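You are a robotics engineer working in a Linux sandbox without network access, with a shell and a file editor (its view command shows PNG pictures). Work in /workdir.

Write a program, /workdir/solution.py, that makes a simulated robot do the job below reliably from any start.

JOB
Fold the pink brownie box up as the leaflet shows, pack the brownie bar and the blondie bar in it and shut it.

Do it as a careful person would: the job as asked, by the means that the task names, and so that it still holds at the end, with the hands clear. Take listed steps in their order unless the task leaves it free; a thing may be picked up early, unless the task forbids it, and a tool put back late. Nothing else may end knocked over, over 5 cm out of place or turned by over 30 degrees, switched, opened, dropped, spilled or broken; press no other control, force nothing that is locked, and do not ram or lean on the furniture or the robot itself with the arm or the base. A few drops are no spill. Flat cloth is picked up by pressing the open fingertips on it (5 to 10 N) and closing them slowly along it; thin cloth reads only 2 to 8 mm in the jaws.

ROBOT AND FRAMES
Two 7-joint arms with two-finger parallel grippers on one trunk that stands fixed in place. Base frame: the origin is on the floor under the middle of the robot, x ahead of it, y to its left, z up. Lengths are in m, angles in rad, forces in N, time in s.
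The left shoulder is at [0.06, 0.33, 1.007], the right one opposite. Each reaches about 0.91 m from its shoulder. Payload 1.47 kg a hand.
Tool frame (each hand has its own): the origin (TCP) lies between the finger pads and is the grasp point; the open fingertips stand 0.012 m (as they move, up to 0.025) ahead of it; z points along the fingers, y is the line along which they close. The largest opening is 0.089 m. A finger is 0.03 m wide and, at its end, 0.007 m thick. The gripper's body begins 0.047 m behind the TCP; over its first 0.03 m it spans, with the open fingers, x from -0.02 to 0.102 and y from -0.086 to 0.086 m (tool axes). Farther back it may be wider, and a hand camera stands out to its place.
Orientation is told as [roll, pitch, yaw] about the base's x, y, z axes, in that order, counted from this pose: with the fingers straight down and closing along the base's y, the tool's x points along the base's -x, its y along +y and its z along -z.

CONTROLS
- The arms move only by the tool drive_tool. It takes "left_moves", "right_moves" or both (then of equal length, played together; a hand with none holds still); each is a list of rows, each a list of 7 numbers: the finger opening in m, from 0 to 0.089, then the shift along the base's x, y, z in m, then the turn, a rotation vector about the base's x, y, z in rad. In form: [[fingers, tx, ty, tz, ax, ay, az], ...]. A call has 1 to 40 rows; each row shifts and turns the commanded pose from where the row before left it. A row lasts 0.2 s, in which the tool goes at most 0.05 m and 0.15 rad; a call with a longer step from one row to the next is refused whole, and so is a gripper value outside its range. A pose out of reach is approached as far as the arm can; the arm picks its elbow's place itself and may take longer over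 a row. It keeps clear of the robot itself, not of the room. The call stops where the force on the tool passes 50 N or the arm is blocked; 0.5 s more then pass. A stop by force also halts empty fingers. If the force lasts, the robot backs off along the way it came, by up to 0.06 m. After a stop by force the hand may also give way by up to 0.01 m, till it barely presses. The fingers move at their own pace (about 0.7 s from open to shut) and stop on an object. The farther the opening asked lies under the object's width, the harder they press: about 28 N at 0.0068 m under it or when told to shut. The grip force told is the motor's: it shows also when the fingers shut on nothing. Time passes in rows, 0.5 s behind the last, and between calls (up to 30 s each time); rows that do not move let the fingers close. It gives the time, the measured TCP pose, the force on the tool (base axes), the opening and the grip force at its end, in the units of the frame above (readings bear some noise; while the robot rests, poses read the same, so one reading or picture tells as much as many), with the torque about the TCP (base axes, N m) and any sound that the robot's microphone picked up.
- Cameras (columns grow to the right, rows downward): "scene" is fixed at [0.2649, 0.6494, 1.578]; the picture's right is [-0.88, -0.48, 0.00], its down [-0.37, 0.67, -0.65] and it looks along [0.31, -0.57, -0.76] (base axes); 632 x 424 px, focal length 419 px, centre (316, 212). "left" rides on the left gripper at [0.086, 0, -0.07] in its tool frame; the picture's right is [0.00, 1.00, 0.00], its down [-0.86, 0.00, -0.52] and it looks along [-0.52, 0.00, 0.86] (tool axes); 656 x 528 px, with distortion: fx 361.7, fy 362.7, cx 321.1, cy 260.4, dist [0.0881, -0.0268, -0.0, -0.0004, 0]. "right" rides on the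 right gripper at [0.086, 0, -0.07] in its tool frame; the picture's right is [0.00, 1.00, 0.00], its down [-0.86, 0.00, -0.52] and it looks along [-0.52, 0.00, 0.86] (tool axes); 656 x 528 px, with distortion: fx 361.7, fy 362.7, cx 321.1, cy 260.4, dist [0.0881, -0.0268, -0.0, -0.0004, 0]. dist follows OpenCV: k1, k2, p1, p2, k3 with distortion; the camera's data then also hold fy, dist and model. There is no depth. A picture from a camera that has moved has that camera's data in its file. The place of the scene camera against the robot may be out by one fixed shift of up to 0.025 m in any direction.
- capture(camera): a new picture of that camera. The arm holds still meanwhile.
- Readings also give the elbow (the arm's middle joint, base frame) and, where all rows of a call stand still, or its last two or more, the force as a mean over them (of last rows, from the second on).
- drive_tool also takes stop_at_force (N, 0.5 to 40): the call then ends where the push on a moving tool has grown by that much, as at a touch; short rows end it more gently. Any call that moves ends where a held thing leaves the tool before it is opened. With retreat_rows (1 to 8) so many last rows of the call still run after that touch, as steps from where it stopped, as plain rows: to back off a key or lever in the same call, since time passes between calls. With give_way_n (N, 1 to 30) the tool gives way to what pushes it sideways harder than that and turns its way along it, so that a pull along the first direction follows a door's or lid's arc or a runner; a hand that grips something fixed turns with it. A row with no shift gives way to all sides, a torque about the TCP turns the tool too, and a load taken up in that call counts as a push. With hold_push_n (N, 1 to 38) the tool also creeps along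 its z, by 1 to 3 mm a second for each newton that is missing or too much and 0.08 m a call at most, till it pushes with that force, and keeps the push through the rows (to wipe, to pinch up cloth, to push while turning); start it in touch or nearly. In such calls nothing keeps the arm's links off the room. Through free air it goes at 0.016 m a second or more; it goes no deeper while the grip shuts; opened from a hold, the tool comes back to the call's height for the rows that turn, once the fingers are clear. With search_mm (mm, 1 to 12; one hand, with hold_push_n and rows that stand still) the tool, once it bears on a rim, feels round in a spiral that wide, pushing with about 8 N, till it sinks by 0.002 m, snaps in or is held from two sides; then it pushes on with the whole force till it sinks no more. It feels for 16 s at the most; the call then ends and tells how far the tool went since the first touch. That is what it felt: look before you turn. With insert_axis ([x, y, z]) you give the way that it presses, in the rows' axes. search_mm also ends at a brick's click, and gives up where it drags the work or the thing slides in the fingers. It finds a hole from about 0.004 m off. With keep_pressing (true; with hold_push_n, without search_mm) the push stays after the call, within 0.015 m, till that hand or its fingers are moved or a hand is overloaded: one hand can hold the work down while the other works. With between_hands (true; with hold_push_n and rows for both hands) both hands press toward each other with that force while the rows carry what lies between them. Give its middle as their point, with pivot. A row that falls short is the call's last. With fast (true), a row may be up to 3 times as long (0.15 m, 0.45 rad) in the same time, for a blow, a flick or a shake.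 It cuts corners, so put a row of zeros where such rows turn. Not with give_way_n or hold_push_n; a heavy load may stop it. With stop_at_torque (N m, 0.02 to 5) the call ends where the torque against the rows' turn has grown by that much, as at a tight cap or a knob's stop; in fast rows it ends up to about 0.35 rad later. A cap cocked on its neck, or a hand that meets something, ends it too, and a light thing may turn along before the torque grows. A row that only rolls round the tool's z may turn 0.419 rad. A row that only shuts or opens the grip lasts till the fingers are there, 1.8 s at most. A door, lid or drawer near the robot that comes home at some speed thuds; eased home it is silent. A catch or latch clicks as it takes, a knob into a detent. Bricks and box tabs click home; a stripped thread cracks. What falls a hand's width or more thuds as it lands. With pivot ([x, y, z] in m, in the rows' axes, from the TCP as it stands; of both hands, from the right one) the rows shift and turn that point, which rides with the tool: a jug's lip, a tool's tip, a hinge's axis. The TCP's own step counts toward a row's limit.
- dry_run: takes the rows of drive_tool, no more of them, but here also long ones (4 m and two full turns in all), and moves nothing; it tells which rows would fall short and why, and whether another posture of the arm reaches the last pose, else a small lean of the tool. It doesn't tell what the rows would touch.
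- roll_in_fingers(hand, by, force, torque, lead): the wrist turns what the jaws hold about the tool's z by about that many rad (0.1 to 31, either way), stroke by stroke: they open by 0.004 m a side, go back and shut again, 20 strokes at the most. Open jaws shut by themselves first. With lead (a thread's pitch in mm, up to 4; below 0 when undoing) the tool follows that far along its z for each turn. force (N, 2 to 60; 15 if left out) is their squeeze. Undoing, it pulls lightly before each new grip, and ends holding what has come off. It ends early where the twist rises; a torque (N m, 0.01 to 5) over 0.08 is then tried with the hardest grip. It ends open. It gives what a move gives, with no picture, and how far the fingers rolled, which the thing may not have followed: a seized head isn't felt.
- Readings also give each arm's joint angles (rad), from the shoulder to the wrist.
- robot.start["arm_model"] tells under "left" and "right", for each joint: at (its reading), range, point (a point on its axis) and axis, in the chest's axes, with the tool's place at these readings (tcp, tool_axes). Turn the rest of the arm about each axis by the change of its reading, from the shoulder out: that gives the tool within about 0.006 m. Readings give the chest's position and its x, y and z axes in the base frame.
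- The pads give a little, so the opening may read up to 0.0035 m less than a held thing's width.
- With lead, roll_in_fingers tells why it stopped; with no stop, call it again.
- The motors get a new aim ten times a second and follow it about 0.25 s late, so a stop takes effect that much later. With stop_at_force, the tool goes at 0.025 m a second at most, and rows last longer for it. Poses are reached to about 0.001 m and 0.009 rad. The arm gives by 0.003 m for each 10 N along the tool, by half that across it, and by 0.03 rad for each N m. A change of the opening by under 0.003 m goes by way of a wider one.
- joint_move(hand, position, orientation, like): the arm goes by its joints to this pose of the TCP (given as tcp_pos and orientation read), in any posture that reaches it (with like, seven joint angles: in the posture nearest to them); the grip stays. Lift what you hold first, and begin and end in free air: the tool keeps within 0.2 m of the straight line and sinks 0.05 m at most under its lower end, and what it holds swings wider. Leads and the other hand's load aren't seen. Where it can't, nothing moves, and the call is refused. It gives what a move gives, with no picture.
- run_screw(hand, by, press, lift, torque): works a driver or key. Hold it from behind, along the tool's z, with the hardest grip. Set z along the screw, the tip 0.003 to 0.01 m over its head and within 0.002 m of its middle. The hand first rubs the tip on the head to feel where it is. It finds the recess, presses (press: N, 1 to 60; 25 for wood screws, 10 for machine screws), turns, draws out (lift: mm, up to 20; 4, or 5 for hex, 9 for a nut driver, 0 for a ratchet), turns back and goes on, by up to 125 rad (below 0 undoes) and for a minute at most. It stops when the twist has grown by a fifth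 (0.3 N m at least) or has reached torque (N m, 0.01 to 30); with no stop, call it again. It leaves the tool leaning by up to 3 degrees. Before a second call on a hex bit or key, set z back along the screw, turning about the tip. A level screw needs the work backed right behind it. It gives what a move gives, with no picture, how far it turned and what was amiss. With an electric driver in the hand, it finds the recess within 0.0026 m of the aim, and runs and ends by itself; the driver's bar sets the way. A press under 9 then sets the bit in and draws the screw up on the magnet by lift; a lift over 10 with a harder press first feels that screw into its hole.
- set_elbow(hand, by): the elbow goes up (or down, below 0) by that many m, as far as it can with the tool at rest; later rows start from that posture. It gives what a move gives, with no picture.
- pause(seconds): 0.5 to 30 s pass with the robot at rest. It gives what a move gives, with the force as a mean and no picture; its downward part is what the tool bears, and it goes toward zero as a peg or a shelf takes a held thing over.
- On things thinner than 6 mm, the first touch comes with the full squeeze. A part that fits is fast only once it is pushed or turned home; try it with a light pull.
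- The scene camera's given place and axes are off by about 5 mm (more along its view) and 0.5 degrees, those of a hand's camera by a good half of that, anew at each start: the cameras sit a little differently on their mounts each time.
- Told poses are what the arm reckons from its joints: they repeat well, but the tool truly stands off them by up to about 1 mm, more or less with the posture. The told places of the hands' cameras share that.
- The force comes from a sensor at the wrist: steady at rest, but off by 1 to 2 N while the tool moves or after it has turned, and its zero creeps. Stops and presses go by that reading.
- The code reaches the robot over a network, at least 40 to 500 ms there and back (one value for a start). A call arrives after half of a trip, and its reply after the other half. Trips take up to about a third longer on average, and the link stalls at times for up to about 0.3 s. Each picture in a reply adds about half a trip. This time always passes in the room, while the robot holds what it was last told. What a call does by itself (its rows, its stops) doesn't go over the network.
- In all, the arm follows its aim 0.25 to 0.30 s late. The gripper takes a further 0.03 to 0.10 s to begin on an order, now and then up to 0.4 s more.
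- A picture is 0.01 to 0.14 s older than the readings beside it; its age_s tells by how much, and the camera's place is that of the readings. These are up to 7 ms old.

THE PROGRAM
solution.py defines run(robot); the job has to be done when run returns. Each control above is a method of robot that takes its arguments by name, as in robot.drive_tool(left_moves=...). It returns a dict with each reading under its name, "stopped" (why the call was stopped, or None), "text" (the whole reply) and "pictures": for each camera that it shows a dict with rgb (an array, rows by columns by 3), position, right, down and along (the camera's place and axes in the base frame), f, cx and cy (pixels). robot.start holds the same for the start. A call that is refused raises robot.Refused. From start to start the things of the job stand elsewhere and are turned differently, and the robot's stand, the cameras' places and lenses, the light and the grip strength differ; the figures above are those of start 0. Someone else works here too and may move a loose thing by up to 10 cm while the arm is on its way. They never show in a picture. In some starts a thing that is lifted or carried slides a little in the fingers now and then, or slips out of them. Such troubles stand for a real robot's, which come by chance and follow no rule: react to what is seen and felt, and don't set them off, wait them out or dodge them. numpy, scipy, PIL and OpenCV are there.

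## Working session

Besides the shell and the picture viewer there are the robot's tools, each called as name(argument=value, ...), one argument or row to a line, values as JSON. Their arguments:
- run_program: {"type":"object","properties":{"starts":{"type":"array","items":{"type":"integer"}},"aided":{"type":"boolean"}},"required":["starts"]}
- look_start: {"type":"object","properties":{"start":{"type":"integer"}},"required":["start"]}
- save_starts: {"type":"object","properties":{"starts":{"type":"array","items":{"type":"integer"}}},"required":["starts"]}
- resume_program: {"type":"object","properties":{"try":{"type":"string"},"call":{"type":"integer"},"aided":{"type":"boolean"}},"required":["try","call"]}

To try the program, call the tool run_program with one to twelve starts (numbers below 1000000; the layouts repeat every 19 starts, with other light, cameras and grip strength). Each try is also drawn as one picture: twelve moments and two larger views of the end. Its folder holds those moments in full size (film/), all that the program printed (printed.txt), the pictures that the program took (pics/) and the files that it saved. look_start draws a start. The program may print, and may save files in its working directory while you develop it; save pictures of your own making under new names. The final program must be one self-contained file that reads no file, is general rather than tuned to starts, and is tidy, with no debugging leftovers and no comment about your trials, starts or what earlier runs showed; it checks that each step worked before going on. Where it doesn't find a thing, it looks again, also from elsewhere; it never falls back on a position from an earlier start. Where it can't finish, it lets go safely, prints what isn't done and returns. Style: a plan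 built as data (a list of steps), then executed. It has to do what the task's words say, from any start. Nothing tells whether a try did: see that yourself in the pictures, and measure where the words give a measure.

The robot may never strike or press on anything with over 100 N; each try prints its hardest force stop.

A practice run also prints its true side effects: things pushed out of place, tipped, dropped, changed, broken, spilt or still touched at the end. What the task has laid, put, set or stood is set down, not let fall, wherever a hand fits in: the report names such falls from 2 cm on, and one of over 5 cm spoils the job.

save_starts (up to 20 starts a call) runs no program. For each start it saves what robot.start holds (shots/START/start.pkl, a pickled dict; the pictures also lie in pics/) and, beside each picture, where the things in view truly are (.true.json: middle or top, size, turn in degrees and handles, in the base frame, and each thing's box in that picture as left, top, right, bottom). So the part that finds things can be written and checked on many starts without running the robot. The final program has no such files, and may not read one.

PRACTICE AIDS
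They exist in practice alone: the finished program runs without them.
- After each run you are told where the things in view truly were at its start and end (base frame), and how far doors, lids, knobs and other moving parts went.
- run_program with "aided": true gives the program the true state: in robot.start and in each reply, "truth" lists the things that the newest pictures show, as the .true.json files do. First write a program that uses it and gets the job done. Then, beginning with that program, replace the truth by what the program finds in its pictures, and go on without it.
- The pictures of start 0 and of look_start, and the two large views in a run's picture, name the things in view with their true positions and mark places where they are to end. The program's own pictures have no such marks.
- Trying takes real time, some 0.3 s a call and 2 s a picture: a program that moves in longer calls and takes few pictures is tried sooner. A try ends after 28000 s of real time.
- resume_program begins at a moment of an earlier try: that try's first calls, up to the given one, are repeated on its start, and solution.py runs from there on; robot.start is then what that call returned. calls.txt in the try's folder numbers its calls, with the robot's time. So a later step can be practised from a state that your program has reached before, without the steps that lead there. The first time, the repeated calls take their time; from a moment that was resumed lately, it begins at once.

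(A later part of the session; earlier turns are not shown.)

run_program(
  starts=[1,2,3,4,5,6,8,10,11,12,15,16],
  aided=true,
)

```text
start 1: the program ran to its end; ended at 759 s after 427 calls; force stops 0; side effects: none; picture: runs/044_start1/film.png
truly, at the start (base frame, m): pink brownie box middle [0.504, 0.201, 0.785], turned -23.0 degrees; brownie bar middle [0.59, -0.158, 0.8], turned 91.0 degrees; pink brownie box inside top [0.504, 0.203, 0.787], turned -23.0 degrees; blondie bar middle [0.5, -0.159, 0.8], turned 91.0 degrees; serving slab middle [0.545, -0.159, 0.787], turned 91.0 degrees; pink brownie box left side middle [0.411, 0.24, 0.785], turned to -0.0 degrees (shut 90.0, open 0.0); pink brownie box inner wall middle [0.442, 0.053, 0.785], turned to 0.0 degrees (shut 90.0, open 0.0); pink brownie box left back ear middle [0.452, 0.337, 0.785], turned to 0.0 degrees (shut 90.0, open 0.0); pink brownie box left front ear middle [0.369, 0.141, 0.785], turned to -0.0 degrees (shut 90.0, open 0.0); pink brownie box wall top middle [0.452, 0.078, 0.785], turned to -0.0 degrees (shut 90.0, open 0.0); pink brownie box front wall middle [0.463, 0.104, 0.785], turned to -0.0 degrees (shut 90.0, open 0.0); pink brownie box back wall middle [0.544, 0.299, 0.785], turned to -0.0 degrees (shut 90.0, open 0.0); pink brownie box right front ear middle [0.555, 0.063, 0.785], turned to -0.0 degrees (shut 90.0, open 0.0); pink brownie box left lid wing middle [0.501, 0.429, 0.785], turned to 0.0 degrees (shut 90.0, open 0.0); pink brownie box right side middle [0.596, 0.162, 0.785], turned to -0.0 degrees (shut 90.0, open 0.0); pink brownie box lid middle [0.583, 0.391, 0.785], turned to 0.0 degrees (shut 90.0, open 0.0)
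truly, at the end (base frame, m): pink brownie box middle [0.493, 0.094, 0.785], turned -3.0 degrees; pink brownie box inside top [0.493, 0.096, 0.787], turned -3.0 degrees; pink brownie box wall top middle [0.489, 0.015, 0.833], turned to 91.2 degrees (shut 90.0, open 0.0); pink brownie box front wall middle [0.489, 0.012, 0.809], turned to 89.4 degrees (shut 90.0, open 0.0); pink brownie box left front ear middle [0.442, 0.018, 0.809], turned to 89.6 degrees (shut 90.0, open 0.0); pink brownie box inner wall middle [0.489, 0.019, 0.809], turned to 87.9 degrees (shut 90.0, open 0.0); pink brownie box lid flap middle [0.489, 0.022, 0.81], turned to 89.5 degrees (shut 90.0, open 0.0); pink brownie box lid middle [0.493, 0.098, 0.831], turned to 90.8 degrees (shut 90.0, open 0.0); pink brownie box left lid wing middle [0.421, 0.1, 0.813], turned to 87.8 degrees (shut 90.0, open 0.0); pink brownie box left side middle [0.417, 0.098, 0.809], turned to 89.8 degrees (shut 90.0, open 0.0); pink brownie box right lid wing middle [0.566, 0.092, 0.813], turned to 87.8 degrees (shut 90.0, open 0.0); pink brownie box right side middle [0.57, 0.09, 0.809], turned to 89.9 degrees (shut 90.0, open 0.0); pink brownie box back wall middle [0.497, 0.175, 0.809], turned to 90.5 degrees (shut 90.0, open 0.0); serving slab middle [0.545, -0.159, 0.787], turned 91.0 degrees; leaflet middle [0.841, 0.051, 0.916], turned -105.0 degrees
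truly, parts that move: pink brownie box left side turns from 90 (shut) to 0 (open) degrees: -0 at the start, -0 to 133.5 on the way, 89.8 at the end; pink brownie box inner wall turns from 90 (shut) to 0 (open) degrees: 0 at the start, 0 to 111.5 on the way, 87.9 at the end; pink brownie box left back ear turns from 90 (shut) to 0 (open) degrees: 0 at the start, 0 to 160.4 on the way, 90.1 at the end; pink brownie box left front ear turns from 90 (shut) to 0 (open) degrees: -0 at the start, -0.2 to 163 on the way, 89.6 at the end; pink brownie box wall top turns from 90 (shut) to 0 (open) degrees: -0 at the start, -0 to 94.8 on the way, 91.2 at the end; pink brownie box front wall turns from 90 (shut) to 0 (open) degrees: -0 at the start, -0.1 to 90.6 on the way, 89.4 at the end; pink brownie box back wall turns from 90 (shut) to 0 (open) degrees: -0 at the start, -0.1 to 90.5 on the way, 90.5 at the end; pink brownie box right front ear turns from 90 (shut) to 0 (open) degrees: -0 at the start, -0.3 to 158.8 on the way, 89.6 at the end
fold the near wing up: its edge does not come off the table
fold the near wing up: its edge does not come off the table
fold the near wing up: its edge does not come off the table
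pack the brownie bar: the bar is not in the fingers
done

start 2: the program ran to its end; ended at 592 s after 387 calls; force stops 0; side effects: none; picture: runs/044_start2/film.png
truly, at the start (base frame, m): pink brownie box middle [0.529, 0.132, 0.785], turned -9.0 degrees; brownie bar middle [0.595, -0.222, 0.8], turned -74.0 degrees; pink brownie box inside top [0.529, 0.134, 0.787], turned -9.0 degrees; blondie bar middle [0.681, -0.198, 0.8], turned -74.0 degrees; pink brownie box left side middle [0.429, 0.147, 0.785], turned to -0.0 degrees (shut 90.0, open 0.0); pink brownie box left back ear middle [0.445, 0.251, 0.785], turned to 0.0 degrees (shut 90.0, open 0.0); pink brownie box back wall middle [0.545, 0.237, 0.785], turned to -0.0 degrees (shut 90.0, open 0.0); pink brownie box left front ear middle [0.414, 0.041, 0.785], turned to -0.0 degrees (shut 90.0, open 0.0); pink brownie box left lid wing middle [0.471, 0.353, 0.785], turned to 0.0 degrees (shut 90.0, open 0.0); pink brownie box front wall middle [0.513, 0.028, 0.785], turned to -0.0 degrees (shut 90.0, open 0.0); pink brownie box lid middle [0.56, 0.336, 0.785], turned to 0.0 degrees (shut 90.0, open 0.0); pink brownie box inner wall middle [0.505, -0.026, 0.785], turned to 0.0 degrees (shut 90.0, open 0.0); pink brownie box wall top middle [0.509, 0.001, 0.785], turned to -0.0 degrees (shut 90.0, open 0.0); pink brownie box right side middle [0.629, 0.117, 0.785], turned to -0.0 degrees (shut 90.0, open 0.0); pink brownie box right back ear middle [0.644, 0.221, 0.785], turned to 0.0 degrees (shut 90.0, open 0.0); serving slab middle [0.638, -0.21, 0.787], turned -74.0 degrees
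truly, at the end (base frame, m): pink brownie box middle [0.497, 0.096, 0.785], turned -2.0 degrees; pink brownie box inside top [0.497, 0.098, 0.787], turned -2.0 degrees; pink brownie box wall top middle [0.495, 0.018, 0.833], turned to 91.8 degrees (shut 90.0, open 0.0); pink brownie box front wall middle [0.495, 0.014, 0.809], turned to 89.4 degrees (shut 90.0, open 0.0); pink brownie box left front ear middle [0.448, 0.019, 0.809], turned to 89.6 degrees (shut 90.0, open 0.0); pink brownie box inner wall middle [0.495, 0.021, 0.809], turned to 87.3 degrees (shut 90.0, open 0.0); pink brownie box lid flap middle [0.495, 0.025, 0.809], turned to 89.0 degrees (shut 90.0, open 0.0); pink brownie box lid middle [0.498, 0.101, 0.831], turned to 91.3 degrees (shut 90.0, open 0.0); pink brownie box left lid wing middle [0.425, 0.1, 0.812], turned to 87.8 degrees (shut 90.0, open 0.0); pink brownie box left side middle [0.421, 0.098, 0.809], turned to 89.8 degrees (shut 90.0, open 0.0); pink brownie box right lid wing middle [0.57, 0.096, 0.812], turned to 87.8 degrees (shut 90.0, open 0.0); pink brownie box right side middle [0.574, 0.094, 0.809], turned to 89.8 degrees (shut 90.0, open 0.0); pink brownie box back wall middle [0.5, 0.177, 0.809], turned to 90.5 degrees (shut 90.0, open 0.0); serving slab middle [0.638, -0.21, 0.787], turned -74.0 degrees; leaflet middle [0.895, 0.02, 0.916], turned -82.0 degrees
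truly, parts that move: pink brownie box left side turns from 90 (shut) to 0 (open) degrees: -0 at the start, -0 to 132.5 on the way, 89.8 at the end; pink brownie box left back ear turns from 90 (shut) to 0 (open) degrees: 0 at the start, 0 to 161.9 on the way, 90.3 at the end; pink brownie box back wall turns from 90 (shut) to 0 (open) degrees: -0 at the start, -0.1 to 90.5 on the way, 90.5 at the end; pink brownie box left front ear turns from 90 (shut) to 0 (open) degrees: -0 at the start, -0.1 to 162.1 on the way, 89.6 at the end; pink brownie box left lid wing turns from 90 (shut) to 0 (open) degrees: 0 at the start, 0 to 106.5 on the way, 87.8 at the end; pink brownie box front wall turns from 90 (shut) to 0 (open) degrees: -0 at the start, -0 to 90.6 on the way, 89.4 at the end; pink brownie box lid turns from 90 (shut) to 0 (open) degrees: 0 at the start, -1 to 91.3 on the way, 91.3 at the end; pink brownie box inner wall turns from 90 (shut) to 0 (open) degrees: 0 at the start, 0 to 110.6 on the way, 87.3 at the end
fold the near wing up: its edge does not come off the table
fold the near wing up: its edge does not come off the table
done

start 3: the program ran to its end; ended at 567 s after 319 calls; force stops 0; side effects: none; picture: runs/044_start3/film.png
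truly, at the start (base frame, m): pink brownie box middle [0.606, 0.125, 0.785], turned -25.0 degrees; brownie bar middle [0.682, -0.148, 0.8], turned 123.0 degrees; pink brownie box inside top [0.607, 0.126, 0.787], turned -25.0 degrees; blondie bar middle [0.607, -0.197, 0.8], turned 123.0 degrees; pink brownie box left side middle [0.515, 0.167, 0.785], turned to -0.0 degrees (shut 90.0, open 0.0); pink brownie box left front ear middle [0.47, 0.07, 0.785], turned to -0.0 degrees (shut 90.0, open 0.0); pink brownie box left back ear middle [0.559, 0.263, 0.785], turned to 0.0 degrees (shut 90.0, open 0.0); pink brownie box front wall middle [0.562, 0.029, 0.785], turned to -0.0 degrees (shut 90.0, open 0.0); pink brownie box wall top middle [0.55, 0.004, 0.785], turned to -0.0 degrees (shut 90.0, open 0.0); pink brownie box inner wall middle [0.539, -0.02, 0.785], turned to 0.0 degrees (shut 90.0, open 0.0); serving slab middle [0.644, -0.173, 0.787], turned 123.0 degrees; pink brownie box back wall middle [0.651, 0.221, 0.785], turned to -0.0 degrees (shut 90.0, open 0.0); pink brownie box left lid wing middle [0.612, 0.353, 0.785], turned to 0.0 degrees (shut 90.0, open 0.0); pink brownie box right side middle [0.698, 0.083, 0.785], turned to -0.0 degrees (shut 90.0, open 0.0); pink brownie box right front ear middle [0.652, -0.015, 0.785], turned to -0.0 degrees (shut 90.0, open 0.0); pink brownie box lid middle [0.693, 0.312, 0.785], turned to 0.0 degrees (shut 90.0, open 0.0)
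truly, at the end (base frame, m): pink brownie box middle [0.494, 0.088, 0.785], turned -3.0 degrees; pink brownie box inside top [0.494, 0.089, 0.787], turned -3.0 degrees; pink brownie box wall top middle [0.489, 0.009, 0.833], turned to 92.4 degrees (shut 90.0, open 0.0); pink brownie box front wall middle [0.489, 0.006, 0.809], turned to 89.4 degrees (shut 90.0, open 0.0); pink brownie box inner wall middle [0.49, 0.013, 0.809], turned to 86.7 degrees (shut 90.0, open 0.0); pink brownie box left front ear middle [0.442, 0.012, 0.809], turned to 89.6 degrees (shut 90.0, open 0.0); pink brownie box lid flap middle [0.49, 0.017, 0.809], turned to 90.1 degrees (shut 90.0, open 0.0); pink brownie box lid middle [0.495, 0.092, 0.831], turned to 91.3 degrees (shut 90.0, open 0.0); pink brownie box left lid wing middle [0.422, 0.094, 0.812], turned to 87.8 degrees (shut 90.0, open 0.0); pink brownie box left side middle [0.418, 0.092, 0.809], turned to 89.9 degrees (shut 90.0, open 0.0); pink brownie box right lid wing middle [0.567, 0.085, 0.812], turned to 87.8 degrees (shut 90.0, open 0.0); pink brownie box right side middle [0.571, 0.083, 0.809], turned to 89.8 degrees (shut 90.0, open 0.0); pink brownie box back wall middle [0.499, 0.169, 0.809], turned to 90.6 degrees (shut 90.0, open 0.0); serving slab middle [0.644, -0.173, 0.787], turned 123.0 degrees
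truly, parts that move: pink brownie box left side turns from 90 (shut) to 0 (open) degrees: -0 at the start, -0 to 134.6 on the way, 89.9 at the end; pink brownie box left front ear turns from 90 (shut) to 0 (open) degrees: -0 at the start, -0.9 to 158.4 on the way, 89.6 at the end; pink brownie box left back ear turns from 90 (shut) to 0 (open) degrees: 0 at the start, -0.9 to 159.7 on the way, 91.6 at the end; pink brownie box front wall turns from 90 (shut) to 0 (open) degrees: -0 at the start, -0.1 to 90.6 on the way, 89.4 at the end; pink brownie box wall top turns from 90 (shut) to 0 (open) degrees: -0 at the start, -0 to 97.8 on the way, 92.4 at the end; pink brownie box inner wall turns from 90 (shut) to 0 (open) degrees: 0 at the start, 0 to 110.2 on the way, 86.7 at the end; pink brownie box back wall turns from 90 (shut) to 0 (open) degrees: -0 at the start, -0.1 to 90.6 on the way, 90.6 at the end; pink brownie box left lid wing turns from 90 (shut) to 0 (open) degrees: 0 at the start, 0 to 106.3 on the way, 87.8 at the end
done

start 4: the program ran to its end; ended at 662 s after 419 calls; force stops 0; side effects: none; picture: runs/044_start4/film.png
truly, at the start (base frame, m): pink brownie box middle [0.489, 0.17, 0.785], turned 35.0 degrees; brownie bar middle [0.477, -0.096, 0.8], turned -85.0 degrees; pink brownie box inside top [0.488, 0.171, 0.787], turned 35.0 degrees; blondie bar middle [0.567, -0.088, 0.8], turned -85.0 degrees; pink brownie box left side middle [0.407, 0.112, 0.785], turned to 0.0 degrees (shut 90.0, open 0.0); pink brownie box back wall middle [0.429, 0.256, 0.785], turned to -0.0 degrees (shut 90.0, open 0.0); pink brownie box left back ear middle [0.346, 0.198, 0.785], turned to 0.0 degrees (shut 90.0, open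 0.0); serving slab middle [0.522, -0.092, 0.787], turned -85.0 degrees; pink brownie box right side middle [0.572, 0.227, 0.785], turned to -0.0 degrees (shut 90.0, open 0.0); pink brownie box front wall middle [0.55, 0.083, 0.785], turned to -0.0 degrees (shut 90.0, open 0.0); pink brownie box right back ear middle [0.511, 0.313, 0.785], turned to 0.0 degrees (shut 90.0, open 0.0); pink brownie box left front ear middle [0.468, 0.024, 0.785], turned to -0.0 degrees (shut 90.0, open 0.0); pink brownie box lid middle [0.371, 0.339, 0.785], turned to -0.0 degrees (shut 90.0, open 0.0); pink brownie box left lid wing middle [0.295, 0.289, 0.785], turned to 0.0 degrees (shut 90.0, open 0.0); pink brownie box wall top middle [0.565, 0.06, 0.785], turned to -0.0 degrees (shut 90.0, open 0.0); pink brownie box inner wall middle [0.581, 0.038, 0.785], turned to -0.0 degrees (shut 90.0, open 0.0)
truly, at the end (base frame, m): pink brownie box middle [0.494, 0.094, 0.785], turned -2.0 degrees; pink brownie box inside top [0.495, 0.096, 0.787], turned -2.0 degrees; pink brownie box wall top middle [0.491, 0.016, 0.833], turned to 92.7 degrees (shut 90.0, open 0.0); pink brownie box front wall middle [0.491, 0.012, 0.809], turned to 89.4 degrees (shut 90.0, open 0.0); pink brownie box left front ear middle [0.444, 0.018, 0.809], turned to 89.6 degrees (shut 90.0, open 0.0); pink brownie box inner wall middle [0.492, 0.02, 0.809], turned to 86.5 degrees (shut 90.0, open 0.0); pink brownie box lid flap middle [0.492, 0.023, 0.81], turned to 89.5 degrees (shut 90.0, open 0.0); pink brownie box lid middle [0.495, 0.099, 0.831], turned to 90.8 degrees (shut 90.0, open 0.0); serving slab middle [0.522, -0.092, 0.787], turned -85.0 degrees; pink brownie box left lid wing middle [0.422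, 0.099, 0.813], turned to 87.8 degrees (shut 90.0, open 0.0); pink brownie box left side middle [0.418, 0.097, 0.809], turned to 89.8 degrees (shut 90.0, open 0.0); pink brownie box right lid wing middle [0.567, 0.093, 0.813], turned to 87.8 degrees (shut 90.0, open 0.0); pink brownie box right side middle [0.571, 0.091, 0.809], turned to 89.8 degrees (shut 90.0, open 0.0); pink brownie box back wall middle [0.498, 0.176, 0.809], turned to 90.5 degrees (shut 90.0, open 0.0); leaflet middle [0.887, 0.039, 0.916], turned -94.0 degrees
truly, parts that move: pink brownie box left side turns from 90 (shut) to 0 (open) degrees: 0 at the start, 0 to 132.7 on the way, 89.8 at the end; pink brownie box back wall turns from 90 (shut) to 0 (open) degrees: -0 at the start, -0.4 to 90.5 on the way, 90.5 at the end; pink brownie box left back ear turns from 90 (shut) to 0 (open) degrees: 0 at the start, 0 to 161.4 on the way, 90.5 at the end; pink brownie box right side turns from 90 (shut) to 0 (open) degrees: -0 at the start, -0 to 134.7 on the way, 89.8 at the end; pink brownie box front wall turns from 90 (shut) to 0 (open) degrees: -0 at the start, -0 to 90.6 on the way, 89.4 at the end; pink brownie box right back ear turns from 90 (shut) to 0 (open) degrees: 0 at the start, -1 to 159.9 on the way, 90.1 at the end; pink brownie box left front ear turns from 90 (shut) to 0 (open) degrees: -0 at the start, -0 to 160.9 on the way, 89.6 at the end; pink brownie box lid turns from 90 (shut) to 0 (open) degrees: -0 at the start, -1.1 to 90.8 on the way, 90.8 at the end
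fold the near wing up: its edge does not come off the table
fold the near wing up: its edge does not come off the table
fold the near wing up: its edge does not come off the table
done

start 5: the program ran to its end; ended at 722 s after 359 calls; force stops 1, the hardest at 50 N; side effects: none; picture: runs/044_start5/film.png
truly, at the start (base frame, m): pink brownie box middle [0.471, 0.205, 0.785], turned 3.0 degrees; brownie bar middle [0.664, -0.125, 0.8], turned 72.0 degrees; pink brownie box inside top [0.471, 0.207, 0.787], turned 3.0 degrees; blondie bar middle [0.579, -0.098, 0.8], turned 72.0 degrees; serving slab middle [0.622, -0.112, 0.787], turned 72.0 degrees; pink brownie box left side middle [0.371, 0.201, 0.785], turned to 0.0 degrees (shut 90.0, open 0.0); pink brownie box inner wall middle [0.479, 0.045, 0.785], turned to 0.0 degrees (shut 90.0, open 0.0); pink brownie box left front ear middle [0.376, 0.093, 0.785], turned to -0.0 degrees (shut 90.0, open 0.0); pink brownie box wall top middle [0.478, 0.072, 0.785], turned to -0.0 degrees (shut 90.0, open 0.0); pink brownie box front wall middle [0.476, 0.1, 0.785], turned to -0.0 degrees (shut 90.0, open 0.0); pink brownie box left back ear middle [0.366, 0.306, 0.785], turned to 0.0 degrees (shut 90.0, open 0.0); pink brownie box back wall middle [0.467, 0.311, 0.785], turned to -0.0 degrees (shut 90.0, open 0.0); pink brownie box right front ear middle [0.577, 0.103, 0.785], turned to -0.0 degrees (shut 90.0, open 0.0); pink brownie box right side middle [0.572, 0.21, 0.785], turned to -0.0 degrees (shut 90.0, open 0.0); pink brownie box left lid wing middle [0.372, 0.41, 0.785], turned to 0.0 degrees (shut 90.0, open 0.0); pink brownie box right back ear middle [0.567, 0.315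, 0.785], turned to 0.0 degrees (shut 90.0, open 0.0)
truly, at the end (base frame, m): pink brownie box middle [0.497, 0.089, 0.785], turned -2.0 degrees; pink brownie box inside top [0.497, 0.091, 0.787], turned -2.0 degrees; pink brownie box wall top middle [0.494, 0.01, 0.833], turned to 90.7 degrees (shut 90.0, open 0.0); pink brownie box front wall middle [0.494, 0.007, 0.809], turned to 89.4 degrees (shut 90.0, open 0.0); pink brownie box left front ear middle [0.447, 0.012, 0.809], turned to 89.6 degrees (shut 90.0, open 0.0); pink brownie box inner wall middle [0.494, 0.014, 0.809], turned to 88.4 degrees (shut 90.0, open 0.0); pink brownie box lid flap middle [0.495, 0.017, 0.809], turned to 89.4 degrees (shut 90.0, open 0.0); pink brownie box lid middle [0.497, 0.093, 0.831], turned to 91.0 degrees (shut 90.0, open 0.0); pink brownie box left lid wing middle [0.424, 0.093, 0.813], turned to 87.8 degrees (shut 90.0, open 0.0); pink brownie box left side middle [0.42, 0.091, 0.809], turned to 89.7 degrees (shut 90.0, open 0.0); pink brownie box right lid wing middle [0.57, 0.088, 0.813], turned to 87.8 degrees (shut 90.0, open 0.0); pink brownie box right side middle [0.573, 0.086, 0.809], turned to 89.9 degrees (shut 90.0, open 0.0); pink brownie box back wall middle [0.5, 0.17, 0.809], turned to 90.6 degrees (shut 90.0, open 0.0); serving slab middle [0.622, -0.112, 0.787], turned 72.0 degrees; leaflet middle [0.879, 0.035, 0.916], turned -94.0 degrees
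truly, parts that move: pink brownie box left side turns from 90 (shut) to 0 (open) degrees: 0 at the start, 0 to 133.1 on the way, 89.7 at the end; pink brownie box inner wall turns from 90 (shut) to 0 (open) degrees: 0 at the start, 0 to 108.8 on the way, 88.4 at the end; pink brownie box left front ear turns from 90 (shut) to 0 (open) degrees: -0 at the start, -0 to 164.7 on the way, 89.6 at the end; pink brownie box wall top turns from 90 (shut) to 0 (open) degrees: -0 at the start, -0 to 98.1 on the way, 90.7 at the end; pink brownie box front wall turns from 90 (shut) to 0 (open) degrees: -0 at the start, -0 to 90.5 on the way, 89.4 at the end; pink brownie box left back ear turns from 90 (shut) to 0 (open) degrees: 0 at the start, 0 to 160.1 on the way, 91.9 at the end; pink brownie box back wall turns from 90 (shut) to 0 (open) degrees: -0 at the start, -0.3 to 90.6 on the way, 90.6 at the end; pink brownie box right front ear turns from 90 (shut) to 0 (open) degrees: -0 at the start, -0.7 to 156.9 on the way, 89.6 at the end
fold the near wing up: its edge does not come off the table
fold the back wall up: stopped in row 3 (right hand): the force on the tool passed its limit at 50 N (the readings are from after the stop); the commanded pose is now the measured one
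done

start 6: the program ran to its end; ended at 509 s after 309 calls; force stops 0; side effects: none; picture: runs/044_start6/film.png
truly, at the start (base frame, m): pink brownie box middle [0.65, 0.122, 0.785], turned 11.0 degrees; brownie bar middle [0.602, -0.159, 0.8], turned -93.0 degrees; pink brownie box inside top [0.649, 0.124, 0.787], turned 11.0 degrees; blondie bar middle [0.692, -0.163, 0.8], turned -93.0 degrees; pink brownie box left back ear middle [0.531, 0.206, 0.785], turned to 0.0 degrees (shut 90.0, open 0.0); pink brownie box left side middle [0.551, 0.103, 0.785], turned to -0.0 degrees (shut 90.0, open 0.0); pink brownie box left lid wing middle [0.52, 0.31, 0.785], turned to 0.0 degrees (shut 90.0, open 0.0); pink brownie box back wall middle [0.629, 0.226, 0.785], turned to -0.0 degrees (shut 90.0, open 0.0); pink brownie box lid middle [0.61, 0.325, 0.785], turned to 0.0 degrees (shut 90.0, open 0.0); pink brownie box left front ear middle [0.572, -0.003, 0.785], turned to -0.0 degrees (shut 90.0, open 0.0); pink brownie box lid flap middle [0.591, 0.419, 0.785], turned to 0.0 degrees (shut 90.0, open 0.0); pink brownie box front wall middle [0.67, 0.018, 0.785], turned to -0.0 degrees (shut 90.0, open 0.0); pink brownie box right back ear middle [0.728, 0.245, 0.785], turned to 0.0 degrees (shut 90.0, open 0.0); pink brownie box wall top middle [0.675, -0.009, 0.785], turned to -0.0 degrees (shut 90.0, open 0.0); pink brownie box right lid wing middle [0.698, 0.345, 0.785], turned to 0.0 degrees (shut 90.0, open 0.0); pink brownie box right side middle [0.748, 0.141, 0.785], turned to -0.0 degrees (shut 90.0, open 0.0)
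truly, at the end (base frame, m): pink brownie box middle [0.491, 0.142, 0.785], turned -4.0 degrees; brownie bar middle [0.602, -0.159, 0.8], turned -93.0 degrees; pink brownie box inside top [0.491, 0.144, 0.787], turned -4.0 degrees; blondie bar middle [0.692, -0.163, 0.8], turned -93.0 degrees; pink brownie box right front ear middle [0.539, 0.06, 0.814], turned to 87.4 degrees (shut 90.0, open 0.0); pink brownie box inner wall middle [0.484, 0.025, 0.821], turned to 71.4 degrees (shut 90.0, open 0.0); pink brownie box right back ear middle [0.556, 0.232, 0.813], turned to 56.1 degrees (shut 90.0, open 0.0); pink brownie box left back ear middle [0.441, 0.231, 0.814], turned to 74.7 degrees (shut 90.0, open 0.0); pink brownie box left front ear middle [0.433, 0.066, 0.815], turned to 87.7 degrees (shut 90.0, open 0.0); pink brownie box right side middle [0.572, 0.137, 0.809], turned to 79.0 degrees (shut 90.0, open 0.0); pink brownie box wall top middle [0.483, 0.013, 0.8], turned to 42.3 degrees (shut 90.0, open 0.0); pink brownie box back wall middle [0.498, 0.248, 0.785], turned to -0.0 degrees (shut 90.0, open 0.0); pink brownie box front wall middle [0.485, 0.037, 0.791], turned to 14.5 degrees (shut 90.0, open 0.0); pink brownie box left side middle [0.41, 0.147, 0.809], turned to 77.8 degrees (shut 90.0, open 0.0); pink brownie box lid middle [0.504, 0.348, 0.785], turned to 0.0 degrees (shut 90.0, open 0.0); pink brownie box right lid wing middle [0.595, 0.346, 0.785], turned to 1.0 degrees (shut 90.0, open 0.0)
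truly, parts that move: pink brownie box left back ear turns from 90 (shut) to 0 (open) degrees: 0 at the start, 0 to 162.3 on the way, 74.7 at the end; pink brownie box left side turns from 90 (shut) to 0 (open) degrees: -0 at the start, -0 to 132.8 on the way, 77.8 at the end; pink brownie box left lid wing turns from 90 (shut) to 0 (open) degrees: 0 at the start, 0 to 0.6 on the way, 0.4 at the end; pink brownie box back wall turns from 90 (shut) to 0 (open) degrees: -0 at the start, -1.6 to 9.7 on the way, -0 at the end; pink brownie box lid turns from 90 (shut) to 0 (open) degrees: 0 at the start, -0.6 to 0.1 on the way, 0 at the end; pink brownie box left front ear turns from 90 (shut) to 0 (open) degrees: -0 at the start, -0.1 to 160.5 on the way, 87.7 at the end; pink brownie box lid flap turns from 90 (shut) to 0 (open) degrees: 0 at the start, 0 to 1.1 on the way, 1.1 at the end; pink brownie box front wall turns from 90 (shut) to 0 (open) degrees: -0 at the start, -0.1 to 90.6 on the way, 14.5 at the end
roll the inner wall over and lock it: the tabs did not click
roll the inner wall over and lock it: the tabs did not click
roll the inner wall over and lock it: the tabs did not click
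roll the inner wall over and lock it: the tabs did not click
Not done: roll the inner wall over and lock it

start 8: the program ran to its end; ended at 643 s after 378 calls; force stops 0; side effects: none; picture: runs/044_start8/film.png
truly, at the start (base frame, m): pink brownie box middle [0.483, 0.143, 0.785], turned 6.0 degrees; brownie bar middle [0.514, -0.141, 0.8], turned -82.0 degrees; pink brownie box inside top [0.483, 0.145, 0.787], turned 6.0 degrees; blondie bar middle [0.603, -0.129, 0.8], turned -82.0 degrees; serving slab middle [0.559, -0.135, 0.787], turned -82.0 degrees; pink brownie box inner wall middle [0.501, -0.016, 0.785], turned to 0.0 degrees (shut 90.0, open 0.0); pink brownie box wall top middle [0.498, 0.011, 0.785], turned to -0.0 degrees (shut 90.0, open 0.0); pink brownie box left front ear middle [0.396, 0.025, 0.785], turned to -0.0 degrees (shut 90.0, open 0.0); pink brownie box front wall middle [0.495, 0.038, 0.785], turned to -0.0 degrees (shut 90.0, open 0.0); pink brownie box left back ear middle [0.372, 0.237, 0.785], turned to 0.0 degrees (shut 90.0, open 0.0); pink brownie box left side middle [0.383, 0.132, 0.785], turned to -0.0 degrees (shut 90.0, open 0.0); pink brownie box back wall middle [0.471, 0.249, 0.785], turned to -0.0 degrees (shut 90.0, open 0.0); pink brownie box right front ear middle [0.595, 0.048, 0.785], turned to -0.0 degrees (shut 90.0, open 0.0); pink brownie box left lid wing middle [0.37, 0.341, 0.785], turned to 0.0 degrees (shut 90.0, open 0.0); pink brownie box lid middle [0.46, 0.348, 0.785], turned to 0.0 degrees (shut 90.0, open 0.0); pink brownie box right back ear middle [0.571, 0.259, 0.785], turned to 0.0 degrees (shut 90.0, open 0.0)
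truly, at the end (base frame, m): pink brownie box middle [0.497, 0.094, 0.785], turned -2.0 degrees; pink brownie box inside top [0.497, 0.096, 0.787], turned -2.0 degrees; pink brownie box wall top middle [0.494, 0.016, 0.833], turned to 92.3 degrees (shut 90.0, open 0.0); pink brownie box front wall middle [0.494, 0.012, 0.809], turned to 89.4 degrees (shut 90.0, open 0.0); pink brownie box left front ear middle [0.447, 0.017, 0.809], turned to 89.6 degrees (shut 90.0, open 0.0); pink brownie box inner wall middle [0.494, 0.019, 0.809], turned to 86.8 degrees (shut 90.0, open 0.0); pink brownie box lid flap middle [0.494, 0.023, 0.81], turned to 89.5 degrees (shut 90.0, open 0.0); pink brownie box lid middle [0.497, 0.099, 0.831], turned to 90.9 degrees (shut 90.0, open 0.0); pink brownie box left lid wing middle [0.424, 0.098, 0.813], turned to 87.8 degrees (shut 90.0, open 0.0); pink brownie box left side middle [0.42, 0.097, 0.809], turned to 90.0 degrees (shut 90.0, open 0.0); pink brownie box right lid wing middle [0.57, 0.093, 0.813], turned to 87.8 degrees (shut 90.0, open 0.0); pink brownie box right side middle [0.573, 0.091, 0.809], turned to 89.8 degrees (shut 90.0, open 0.0); serving slab middle [0.559, -0.135, 0.787], turned -82.0 degrees; pink brownie box back wall middle [0.5, 0.175, 0.809], turned to 90.5 degrees (shut 90.0, open 0.0); leaflet middle [0.845, 0.156, 0.916], turned -79.0 degrees
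truly, parts that move: pink brownie box inner wall turns from 90 (shut) to 0 (open) degrees: 0 at the start, 0 to 108.3 on the way, 86.8 at the end; pink brownie box wall top turns from 90 (shut) to 0 (open) degrees: -0 at the start, -0 to 97.5 on the way, 92.3 at the end; pink brownie box left front ear turns from 90 (shut) to 0 (open) degrees: -0 at the start, -0.4 to 162.7 on the way, 89.6 at the end; pink brownie box front wall turns from 90 (shut) to 0 (open) degrees: -0 at the start, -0 to 90.6 on the way, 89.4 at the end; pink brownie box left back ear turns from 90 (shut) to 0 (open) degrees: 0 at the start, -0.4 to 159.5 on the way, 91.1 at the end; pink brownie box left side turns from 90 (shut) to 0 (open) degrees: -0 at the start, -0 to 134.4 on the way, 90 at the end; pink brownie box back wall turns from 90 (shut) to 0 (open) degrees: -0 at the start, -0.2 to 90.6 on the way, 90.5 at the end; pink brownie box right front ear turns from 90 (shut) to 0 (open) degrees: -0 at the start, -0.2 to 158.6 on the way, 89.6 at the end
fold the near wing up: its edge does not come off the table
fold the near wing up: its edge does not come off the table
done

start 10: the program ran to its end; ended at 518 s after 356 calls; force stops 0; side effects: none; picture: runs/044_start10/film.png
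truly, at the start (base frame, m): pink brownie box middle [0.577, 0.106, 0.785], turned 26.0 degrees; brownie bar middle [0.671, -0.231, 0.8], turned 92.0 degrees; pink brownie box inside top [0.576, 0.107, 0.787], turned 26.0 degrees; blondie bar middle [0.581, -0.234, 0.8], turned 92.0 degrees; pink brownie box left back ear middle [0.441, 0.157, 0.785], turned to 0.0 degrees (shut 90.0, open 0.0); pink brownie box left side middle [0.486, 0.062, 0.785], turned to -0.0 degrees (shut 90.0, open 0.0); pink brownie box back wall middle [0.531, 0.201, 0.785], turned to -0.0 degrees (shut 90.0, open 0.0); pink brownie box left lid wing middle [0.405, 0.255, 0.785], turned to 0.0 degrees (shut 90.0, open 0.0); pink brownie box lid middle [0.488, 0.292, 0.785], turned to -0.0 degrees (shut 90.0, open 0.0); pink brownie box left front ear middle [0.533, -0.035, 0.785], turned to -0.0 degrees (shut 90.0, open 0.0); pink brownie box right back ear middle [0.622, 0.244, 0.785], turned to 0.0 degrees (shut 90.0, open 0.0); pink brownie box front wall middle [0.623, 0.01, 0.785], turned to -0.0 degrees (shut 90.0, open 0.0); pink brownie box right side middle [0.668, 0.149, 0.785], turned to -0.0 degrees (shut 90.0, open 0.0); pink brownie box right lid wing middle [0.568, 0.333, 0.785], turned to 0.0 degrees (shut 90.0, open 0.0); pink brownie box lid flap middle [0.447, 0.378, 0.785], turned to 0.0 degrees (shut 90.0, open 0.0); pink brownie box wall top middle [0.634, -0.015, 0.785], turned to -0.0 degrees (shut 90.0, open 0.0)
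truly, at the end (base frame, m): pink brownie box middle [0.487, 0.152, 0.785], turned -7.0 degrees; brownie bar middle [0.671, -0.231, 0.8], turned 92.0 degrees; pink brownie box inside top [0.487, 0.154, 0.787], turned -7.0 degrees; blondie bar middle [0.581, -0.234, 0.8], turned 92.0 degrees; pink brownie box inner wall middle [0.472, 0.035, 0.821], turned to 77.4 degrees (shut 90.0, open 0.0); pink brownie box right front ear middle [0.529, 0.069, 0.814], turned to 91.5 degrees (shut 90.0, open 0.0); pink brownie box right back ear middle [0.551, 0.222, 0.814], turned to 92.5 degrees (shut 90.0, open 0.0); pink brownie box left back ear middle [0.442, 0.237, 0.814], turned to 89.5 degrees (shut 90.0, open 0.0); pink brownie box left front ear middle [0.425, 0.08, 0.814], turned to 88.0 degrees (shut 90.0, open 0.0); pink brownie box right side middle [0.568, 0.142, 0.809], turned to 78.5 degrees (shut 90.0, open 0.0); pink brownie box wall top middle [0.471, 0.023, 0.8], turned to 35.6 degrees (shut 90.0, open 0.0); pink brownie box front wall middle [0.474, 0.048, 0.791], turned to 14.9 degrees (shut 90.0, open 0.0); pink brownie box left side middle [0.406, 0.162, 0.809], turned to 78.9 degrees (shut 90.0, open 0.0); pink brownie box back wall middle [0.5, 0.257, 0.785], turned to 0.0 degrees (shut 90.0, open 0.0); pink brownie box lid middle [0.513, 0.357, 0.785], turned to -0.0 degrees (shut 90.0, open 0.0); pink brownie box right lid wing middle [0.603, 0.348, 0.785], turned to 0.9 degrees (shut 90.0, open 0.0)
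truly, parts that move: pink brownie box left back ear turns from 90 (shut) to 0 (open) degrees: 0 at the start, -0.5 to 158.5 on the way, 89.5 at the end; pink brownie box left side turns from 90 (shut) to 0 (open) degrees: -0 at the start, -0 to 134.4 on the way, 78.9 at the end; pink brownie box back wall turns from 90 (shut) to 0 (open) degrees: -0 at the start, -0.1 to 5.9 on the way, 0 at the end; pink brownie box left lid wing turns from 90 (shut) to 0 (open) degrees: 0 at the start, 0 to 0.4 on the way, 0.4 at the end; pink brownie box lid turns from 90 (shut) to 0 (open) degrees: -0 at the start, -0.4 to 0.8 on the way, -0 at the end; pink brownie box left front ear turns from 90 (shut) to 0 (open) degrees: -0 at the start, -0.5 to 157.9 on the way, 88 at the end; pink brownie box right back ear turns from 90 (shut) to 0 (open) degrees: 0 at the start, -0.1 to 163.3 on the way, 92.5 at the end; pink brownie box front wall turns from 90 (shut) to 0 (open) degrees: -0 at the start, -0 to 90.6 on the way, 14.9 at the end
roll the inner wall over and lock it: the tabs did not click
roll the inner wall over and lock it: the tabs did not click
roll the inner wall over and lock it: the tabs did not click
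roll the inner wall over and lock it: the tabs did not click
Not done: roll the inner wall over and lock it

start 11: the program ran to its end; ended at 574 s after 378 calls; force stops 0; side effects: none; picture: runs/044_start11/film.png
truly, at the start (base frame, m): pink brownie box middle [0.599, 0.259, 0.785], turned -35.0 degrees; brownie bar middle [0.722, -0.091, 0.8], turned 114.0 degrees; pink brownie box inside top [0.6, 0.26, 0.787], turned -35.0 degrees; blondie bar middle [0.64, -0.128, 0.8], turned 114.0 degrees; pink brownie box left front ear middle [0.455, 0.229, 0.785], turned to -0.0 degrees (shut 90.0, open 0.0); pink brownie box left side middle [0.517, 0.317, 0.785], turned to -0.0 degrees (shut 90.0, open 0.0); pink brownie box front wall middle [0.539, 0.172, 0.785], turned to -0.0 degrees (shut 90.0, open 0.0); pink brownie box wall top middle [0.523, 0.15, 0.785], turned to -0.0 degrees (shut 90.0, open 0.0); pink brownie box inner wall middle [0.507, 0.128, 0.785], turned to 0.0 degrees (shut 90.0, open 0.0); pink brownie box left back ear middle [0.578, 0.403, 0.785], turned to 0.0 degrees (shut 90.0, open 0.0); pink brownie box right front ear middle [0.62, 0.113, 0.785], turned to -0.0 degrees (shut 90.0, open 0.0); pink brownie box back wall middle [0.66, 0.346, 0.785], turned to -0.0 degrees (shut 90.0, open 0.0); pink brownie box right side middle [0.682, 0.201, 0.785], turned to -0.0 degrees (shut 90.0, open 0.0); serving slab middle [0.681, -0.109, 0.787], turned 114.0 degrees; pink brownie box right back ear middle [0.742, 0.287, 0.785], turned to 0.0 degrees (shut 90.0, open 0.0); pink brownie box left lid wing middle [0.646, 0.482, 0.785], turned to 0.0 degrees (shut 90.0, open 0.0)
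truly, at the end (base frame, m): pink brownie box middle [0.493, 0.094, 0.785], turned -5.0 degrees; pink brownie box inside top [0.494, 0.096, 0.787], turned -5.0 degrees; pink brownie box wall top middle [0.487, 0.016, 0.833], turned to 92.1 degrees (shut 90.0, open 0.0); pink brownie box front wall middle [0.487, 0.013, 0.809], turned to 89.4 degrees (shut 90.0, open 0.0); pink brownie box inner wall middle [0.488, 0.02, 0.809], turned to 87.0 degrees (shut 90.0, open 0.0); pink brownie box left front ear middle [0.44, 0.02, 0.809], turned to 89.6 degrees (shut 90.0, open 0.0); pink brownie box lid flap middle [0.488, 0.023, 0.81], turned to 89.4 degrees (shut 90.0, open 0.0); pink brownie box lid middle [0.494, 0.099, 0.831], turned to 91.0 degrees (shut 90.0, open 0.0); pink brownie box left lid wing middle [0.421, 0.102, 0.813], turned to 87.8 degrees (shut 90.0, open 0.0); pink brownie box left side middle [0.417, 0.1, 0.809], turned to 89.8 degrees (shut 90.0, open 0.0); pink brownie box right lid wing middle [0.566, 0.09, 0.813], turned to 87.8 degrees (shut 90.0, open 0.0); pink brownie box right side middle [0.57, 0.088, 0.809], turned to 89.9 degrees (shut 90.0, open 0.0); pink brownie box back wall middle [0.5, 0.175, 0.809], turned to 90.5 degrees (shut 90.0, open 0.0); serving slab middle [0.681, -0.109, 0.787], turned 114.0 degrees
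truly, parts that move: pink brownie box left front ear turns from 90 (shut) to 0 (open) degrees: -0 at the start, -0.3 to 160 on the way, 89.6 at the end; pink brownie box left side turns from 90 (shut) to 0 (open) degrees: -0 at the start, -0 to 134.1 on the way, 89.8 at the end; pink brownie box front wall turns from 90 (shut) to 0 (open) degrees: -0 at the start, -0.1 to 90.5 on the way, 89.4 at the end; pink brownie box wall top turns from 90 (shut) to 0 (open) degrees: -0 at the start, -0 to 97.9 on the way, 92.1 at the end; pink brownie box inner wall turns from 90 (shut) to 0 (open) degrees: 0 at the start, 0 to 108.4 on the way, 87 at the end; pink brownie box left back ear turns from 90 (shut) to 0 (open) degrees: 0 at the start, -0.1 to 162.1 on the way, 92.1 at the end; pink brownie box right front ear turns from 90 (shut) to 0 (open) degrees: -0 at the start, -0.4 to 160.5 on the way, 89.6 at the end; pink brownie box back wall turns from 90 (shut) to 0 (open) degrees: -0 at the start, -0.1 to 90.6 on the way, 90.5 at the end
fold the near wing up: its edge does not come off the table
fold the near wing up: its edge does not come off the table
done

start 12: the program ran to its end; ended at 515 s after 288 calls; force stops 0; side effects: none; picture: runs/044_start12/film.png
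truly, at the start (base frame, m): pink brownie box middle [0.383, 0.038, 0.785], turned -8.0 degrees; brownie bar middle [0.515, -0.253, 0.8], turned 84.0 degrees; pink brownie box inside top [0.383, 0.039, 0.787], turned -8.0 degrees; blondie bar middle [0.425, -0.243, 0.8], turned 84.0 degrees; pink brownie box right back ear middle [0.497, 0.128, 0.785], turned to 0.0 degrees (shut 90.0, open 0.0); pink brownie box back wall middle [0.398, 0.142, 0.785], turned to -0.0 degrees (shut 90.0, open 0.0); pink brownie box right side middle [0.483, 0.023, 0.785], turned to -0.0 degrees (shut 90.0, open 0.0); serving slab middle [0.47, -0.248, 0.787], turned 84.0 degrees; pink brownie box right lid wing middle [0.502, 0.232, 0.785], turned to 0.0 degrees (shut 90.0, open 0.0); pink brownie box lid middle [0.412, 0.242, 0.785], turned to 0.0 degrees (shut 90.0, open 0.0); pink brownie box left back ear middle [0.298, 0.156, 0.785], turned to 0.0 degrees (shut 90.0, open 0.0); pink brownie box left side middle [0.283, 0.052, 0.785], turned to -0.0 degrees (shut 90.0, open 0.0); pink brownie box right front ear middle [0.468, -0.083, 0.785], turned to -0.0 degrees (shut 90.0, open 0.0); pink brownie box front wall middle [0.368, -0.067, 0.785], turned to -0.0 degrees (shut 90.0, open 0.0); pink brownie box left lid wing middle [0.323, 0.257, 0.785], turned to 0.0 degrees (shut 90.0, open 0.0); pink brownie box wall top middle [0.365, -0.094, 0.785], turned to -0.0 degrees (shut 90.0, open 0.0)
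truly, at the end (base frame, m): pink brownie box middle [0.476, 0.1, 0.785], turned -2.0 degrees; brownie bar middle [0.515, -0.253, 0.8], turned 84.0 degrees; pink brownie box inside top [0.476, 0.102, 0.787], turned -2.0 degrees; blondie bar middle [0.425, -0.243, 0.8], turned 84.0 degrees; pink brownie box right back ear middle [0.528, 0.178, 0.809], turned to 86.8 degrees (shut 90.0, open 0.0); pink brownie box lid middle [0.483, 0.307, 0.785], turned to 0.1 degrees (shut 90.0, open 0.0); pink brownie box left back ear middle [0.429, 0.181, 0.809], turned to 89.5 degrees (shut 90.0, open 0.0); pink brownie box right lid wing middle [0.574, 0.306, 0.785], turned to 0.5 degrees (shut 90.0, open 0.0); pink brownie box left lid wing middle [0.393, 0.313, 0.785], turned to 0.0 degrees (shut 90.0, open 0.0); pink brownie box back wall middle [0.48, 0.206, 0.785], turned to -0.1 degrees (shut 90.0, open 0.0); pink brownie box lid flap middle [0.487, 0.402, 0.785], turned to 0.6 degrees (shut 90.0, open 0.0); pink brownie box right side middle [0.552, 0.098, 0.809], turned to 90.1 degrees (shut 90.0, open 0.0); pink brownie box left side middle [0.399, 0.103, 0.809], turned to 89.7 degrees (shut 90.0, open 0.0); pink brownie box wall top middle [0.473, 0.022, 0.833], turned to 92.1 degrees (shut 90.0, open 0.0); pink brownie box front wall middle [0.473, 0.019, 0.809], turned to 89.4 degrees (shut 90.0, open 0.0); bundled apron middle [0.418, 0.652, 0.844], turned -82.0 degrees
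truly, parts that move: pink brownie box right back ear turns from 90 (shut) to 0 (open) degrees: 0 at the start, -0.2 to 161.7 on the way, 86.8 at the end; pink brownie box back wall turns from 90 (shut) to 0 (open) degrees: -0 at the start, -0.2 to 2.2 on the way, -0.1 at the end; pink brownie box right side turns from 90 (shut) to 0 (open) degrees: -0 at the start, -0 to 134.3 on the way, 90.1 at the end; pink brownie box right lid wing turns from 90 (shut) to 0 (open) degrees: 0 at the start, 0 to 0.6 on the way, 0.5 at the end; pink brownie box lid turns from 90 (shut) to 0 (open) degrees: 0 at the start, -0.2 to 0.1 on the way, 0.1 at the end; pink brownie box left back ear turns from 90 (shut) to 0 (open) degrees: 0 at the start, -0.1 to 161.7 on the way, 89.5 at the end; pink brownie box left side turns from 90 (shut) to 0 (open) degrees: -0 at the start, -0 to 134.1 on the way, 89.7 at the end; pink brownie box right front ear turns from 90 (shut) to 0 (open) degrees: -0 at the start, -0.3 to 157 on the way, 89.6 at the end
fold the near wing up: its edge does not come off the table
fold the near wing up: its edge does not come off the table
fold the near wing up: its edge does not come off the table
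fold the near wing up: its edge does not come off the table
Not done: fold the near wing up

start 15: the program ran to its end; ended at 430 s after 278 calls; force stops 1, the hardest at 50 N; side effects: none; picture: runs/044_start15/film.png
truly, at the start (base frame, m): pink brownie box middle [0.448, 0.229, 0.785], turned -36.0 degrees; brownie bar middle [0.442, -0.091, 0.8], turned -97.0 degrees; pink brownie box inside top [0.449, 0.23, 0.787], turned -36.0 degrees; blondie bar middle [0.532, -0.102, 0.8], turned -97.0 degrees; serving slab middle [0.487, -0.096, 0.787], turned -97.0 degrees; pink brownie box front wall middle [0.386, 0.143, 0.785], turned to -0.0 degrees (shut 90.0, open 0.0); pink brownie box wall top middle [0.37, 0.121, 0.785], turned to -0.0 degrees (shut 90.0, open 0.0); pink brownie box left side middle [0.366, 0.288, 0.785], turned to -0.0 degrees (shut 90.0, open 0.0); pink brownie box left front ear middle [0.304, 0.201, 0.785], turned to -0.0 degrees (shut 90.0, open 0.0); pink brownie box right side middle [0.53, 0.17, 0.785], turned to -0.0 degrees (shut 90.0, open 0.0); pink brownie box inner wall middle [0.354, 0.099, 0.785], turned to 0.0 degrees (shut 90.0, open 0.0); pink brownie box right front ear middle [0.466, 0.083, 0.785], turned to -0.0 degrees (shut 90.0, open 0.0); pink brownie box back wall middle [0.51, 0.315, 0.785], turned to -0.0 degrees (shut 90.0, open 0.0); pink brownie box left back ear middle [0.428, 0.373, 0.785], turned to 0.0 degrees (shut 90.0, open 0.0); pink brownie box right back ear middle [0.591, 0.255, 0.785], turned to 0.0 degrees (shut 90.0, open 0.0); pink brownie box lid middle [0.569, 0.396, 0.785], turned to 0.0 degrees (shut 90.0, open 0.0)
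truly, at the end (base frame, m): pink brownie box middle [0.488, 0.21, 0.785], turned -8.0 degrees; brownie bar middle [0.442, -0.091, 0.8], turned -97.0 degrees; pink brownie box inside top [0.488, 0.211, 0.787], turned -8.0 degrees; blondie bar middle [0.532, -0.102, 0.8], turned -97.0 degrees; pink brownie box right back ear middle [0.553, 0.278, 0.814], turned to 92.4 degrees (shut 90.0, open 0.0); pink brownie box inner wall middle [0.47, 0.085, 0.821], turned to 83.1 degrees (shut 90.0, open 0.0); pink brownie box left back ear middle [0.444, 0.294, 0.814], turned to 92.3 degrees (shut 90.0, open 0.0); pink brownie box right front ear middle [0.529, 0.121, 0.814], turned to 82.7 degrees (shut 90.0, open 0.0); pink brownie box right side middle [0.569, 0.198, 0.809], turned to 78.6 degrees (shut 90.0, open 0.0); pink brownie box left side middle [0.407, 0.221, 0.809], turned to 77.9 degrees (shut 90.0, open 0.0); pink brownie box left front ear middle [0.425, 0.139, 0.815], turned to 89.2 degrees (shut 90.0, open 0.0); pink brownie box wall top middle [0.47, 0.079, 0.797], turned to 14.9 degrees (shut 90.0, open 0.0); pink brownie box back wall middle [0.503, 0.314, 0.785], turned to 0.9 degrees (shut 90.0, open 0.0); pink brownie box front wall middle [0.473, 0.105, 0.79], turned to 12.4 degrees (shut 90.0, open 0.0); pink brownie box lid middle [0.517, 0.414, 0.785], turned to -1.2 degrees (shut 90.0, open 0.0); pink brownie box right lid wing middle [0.607, 0.404, 0.786], turned to 1.2 degrees (shut 90.0, open 0.0)
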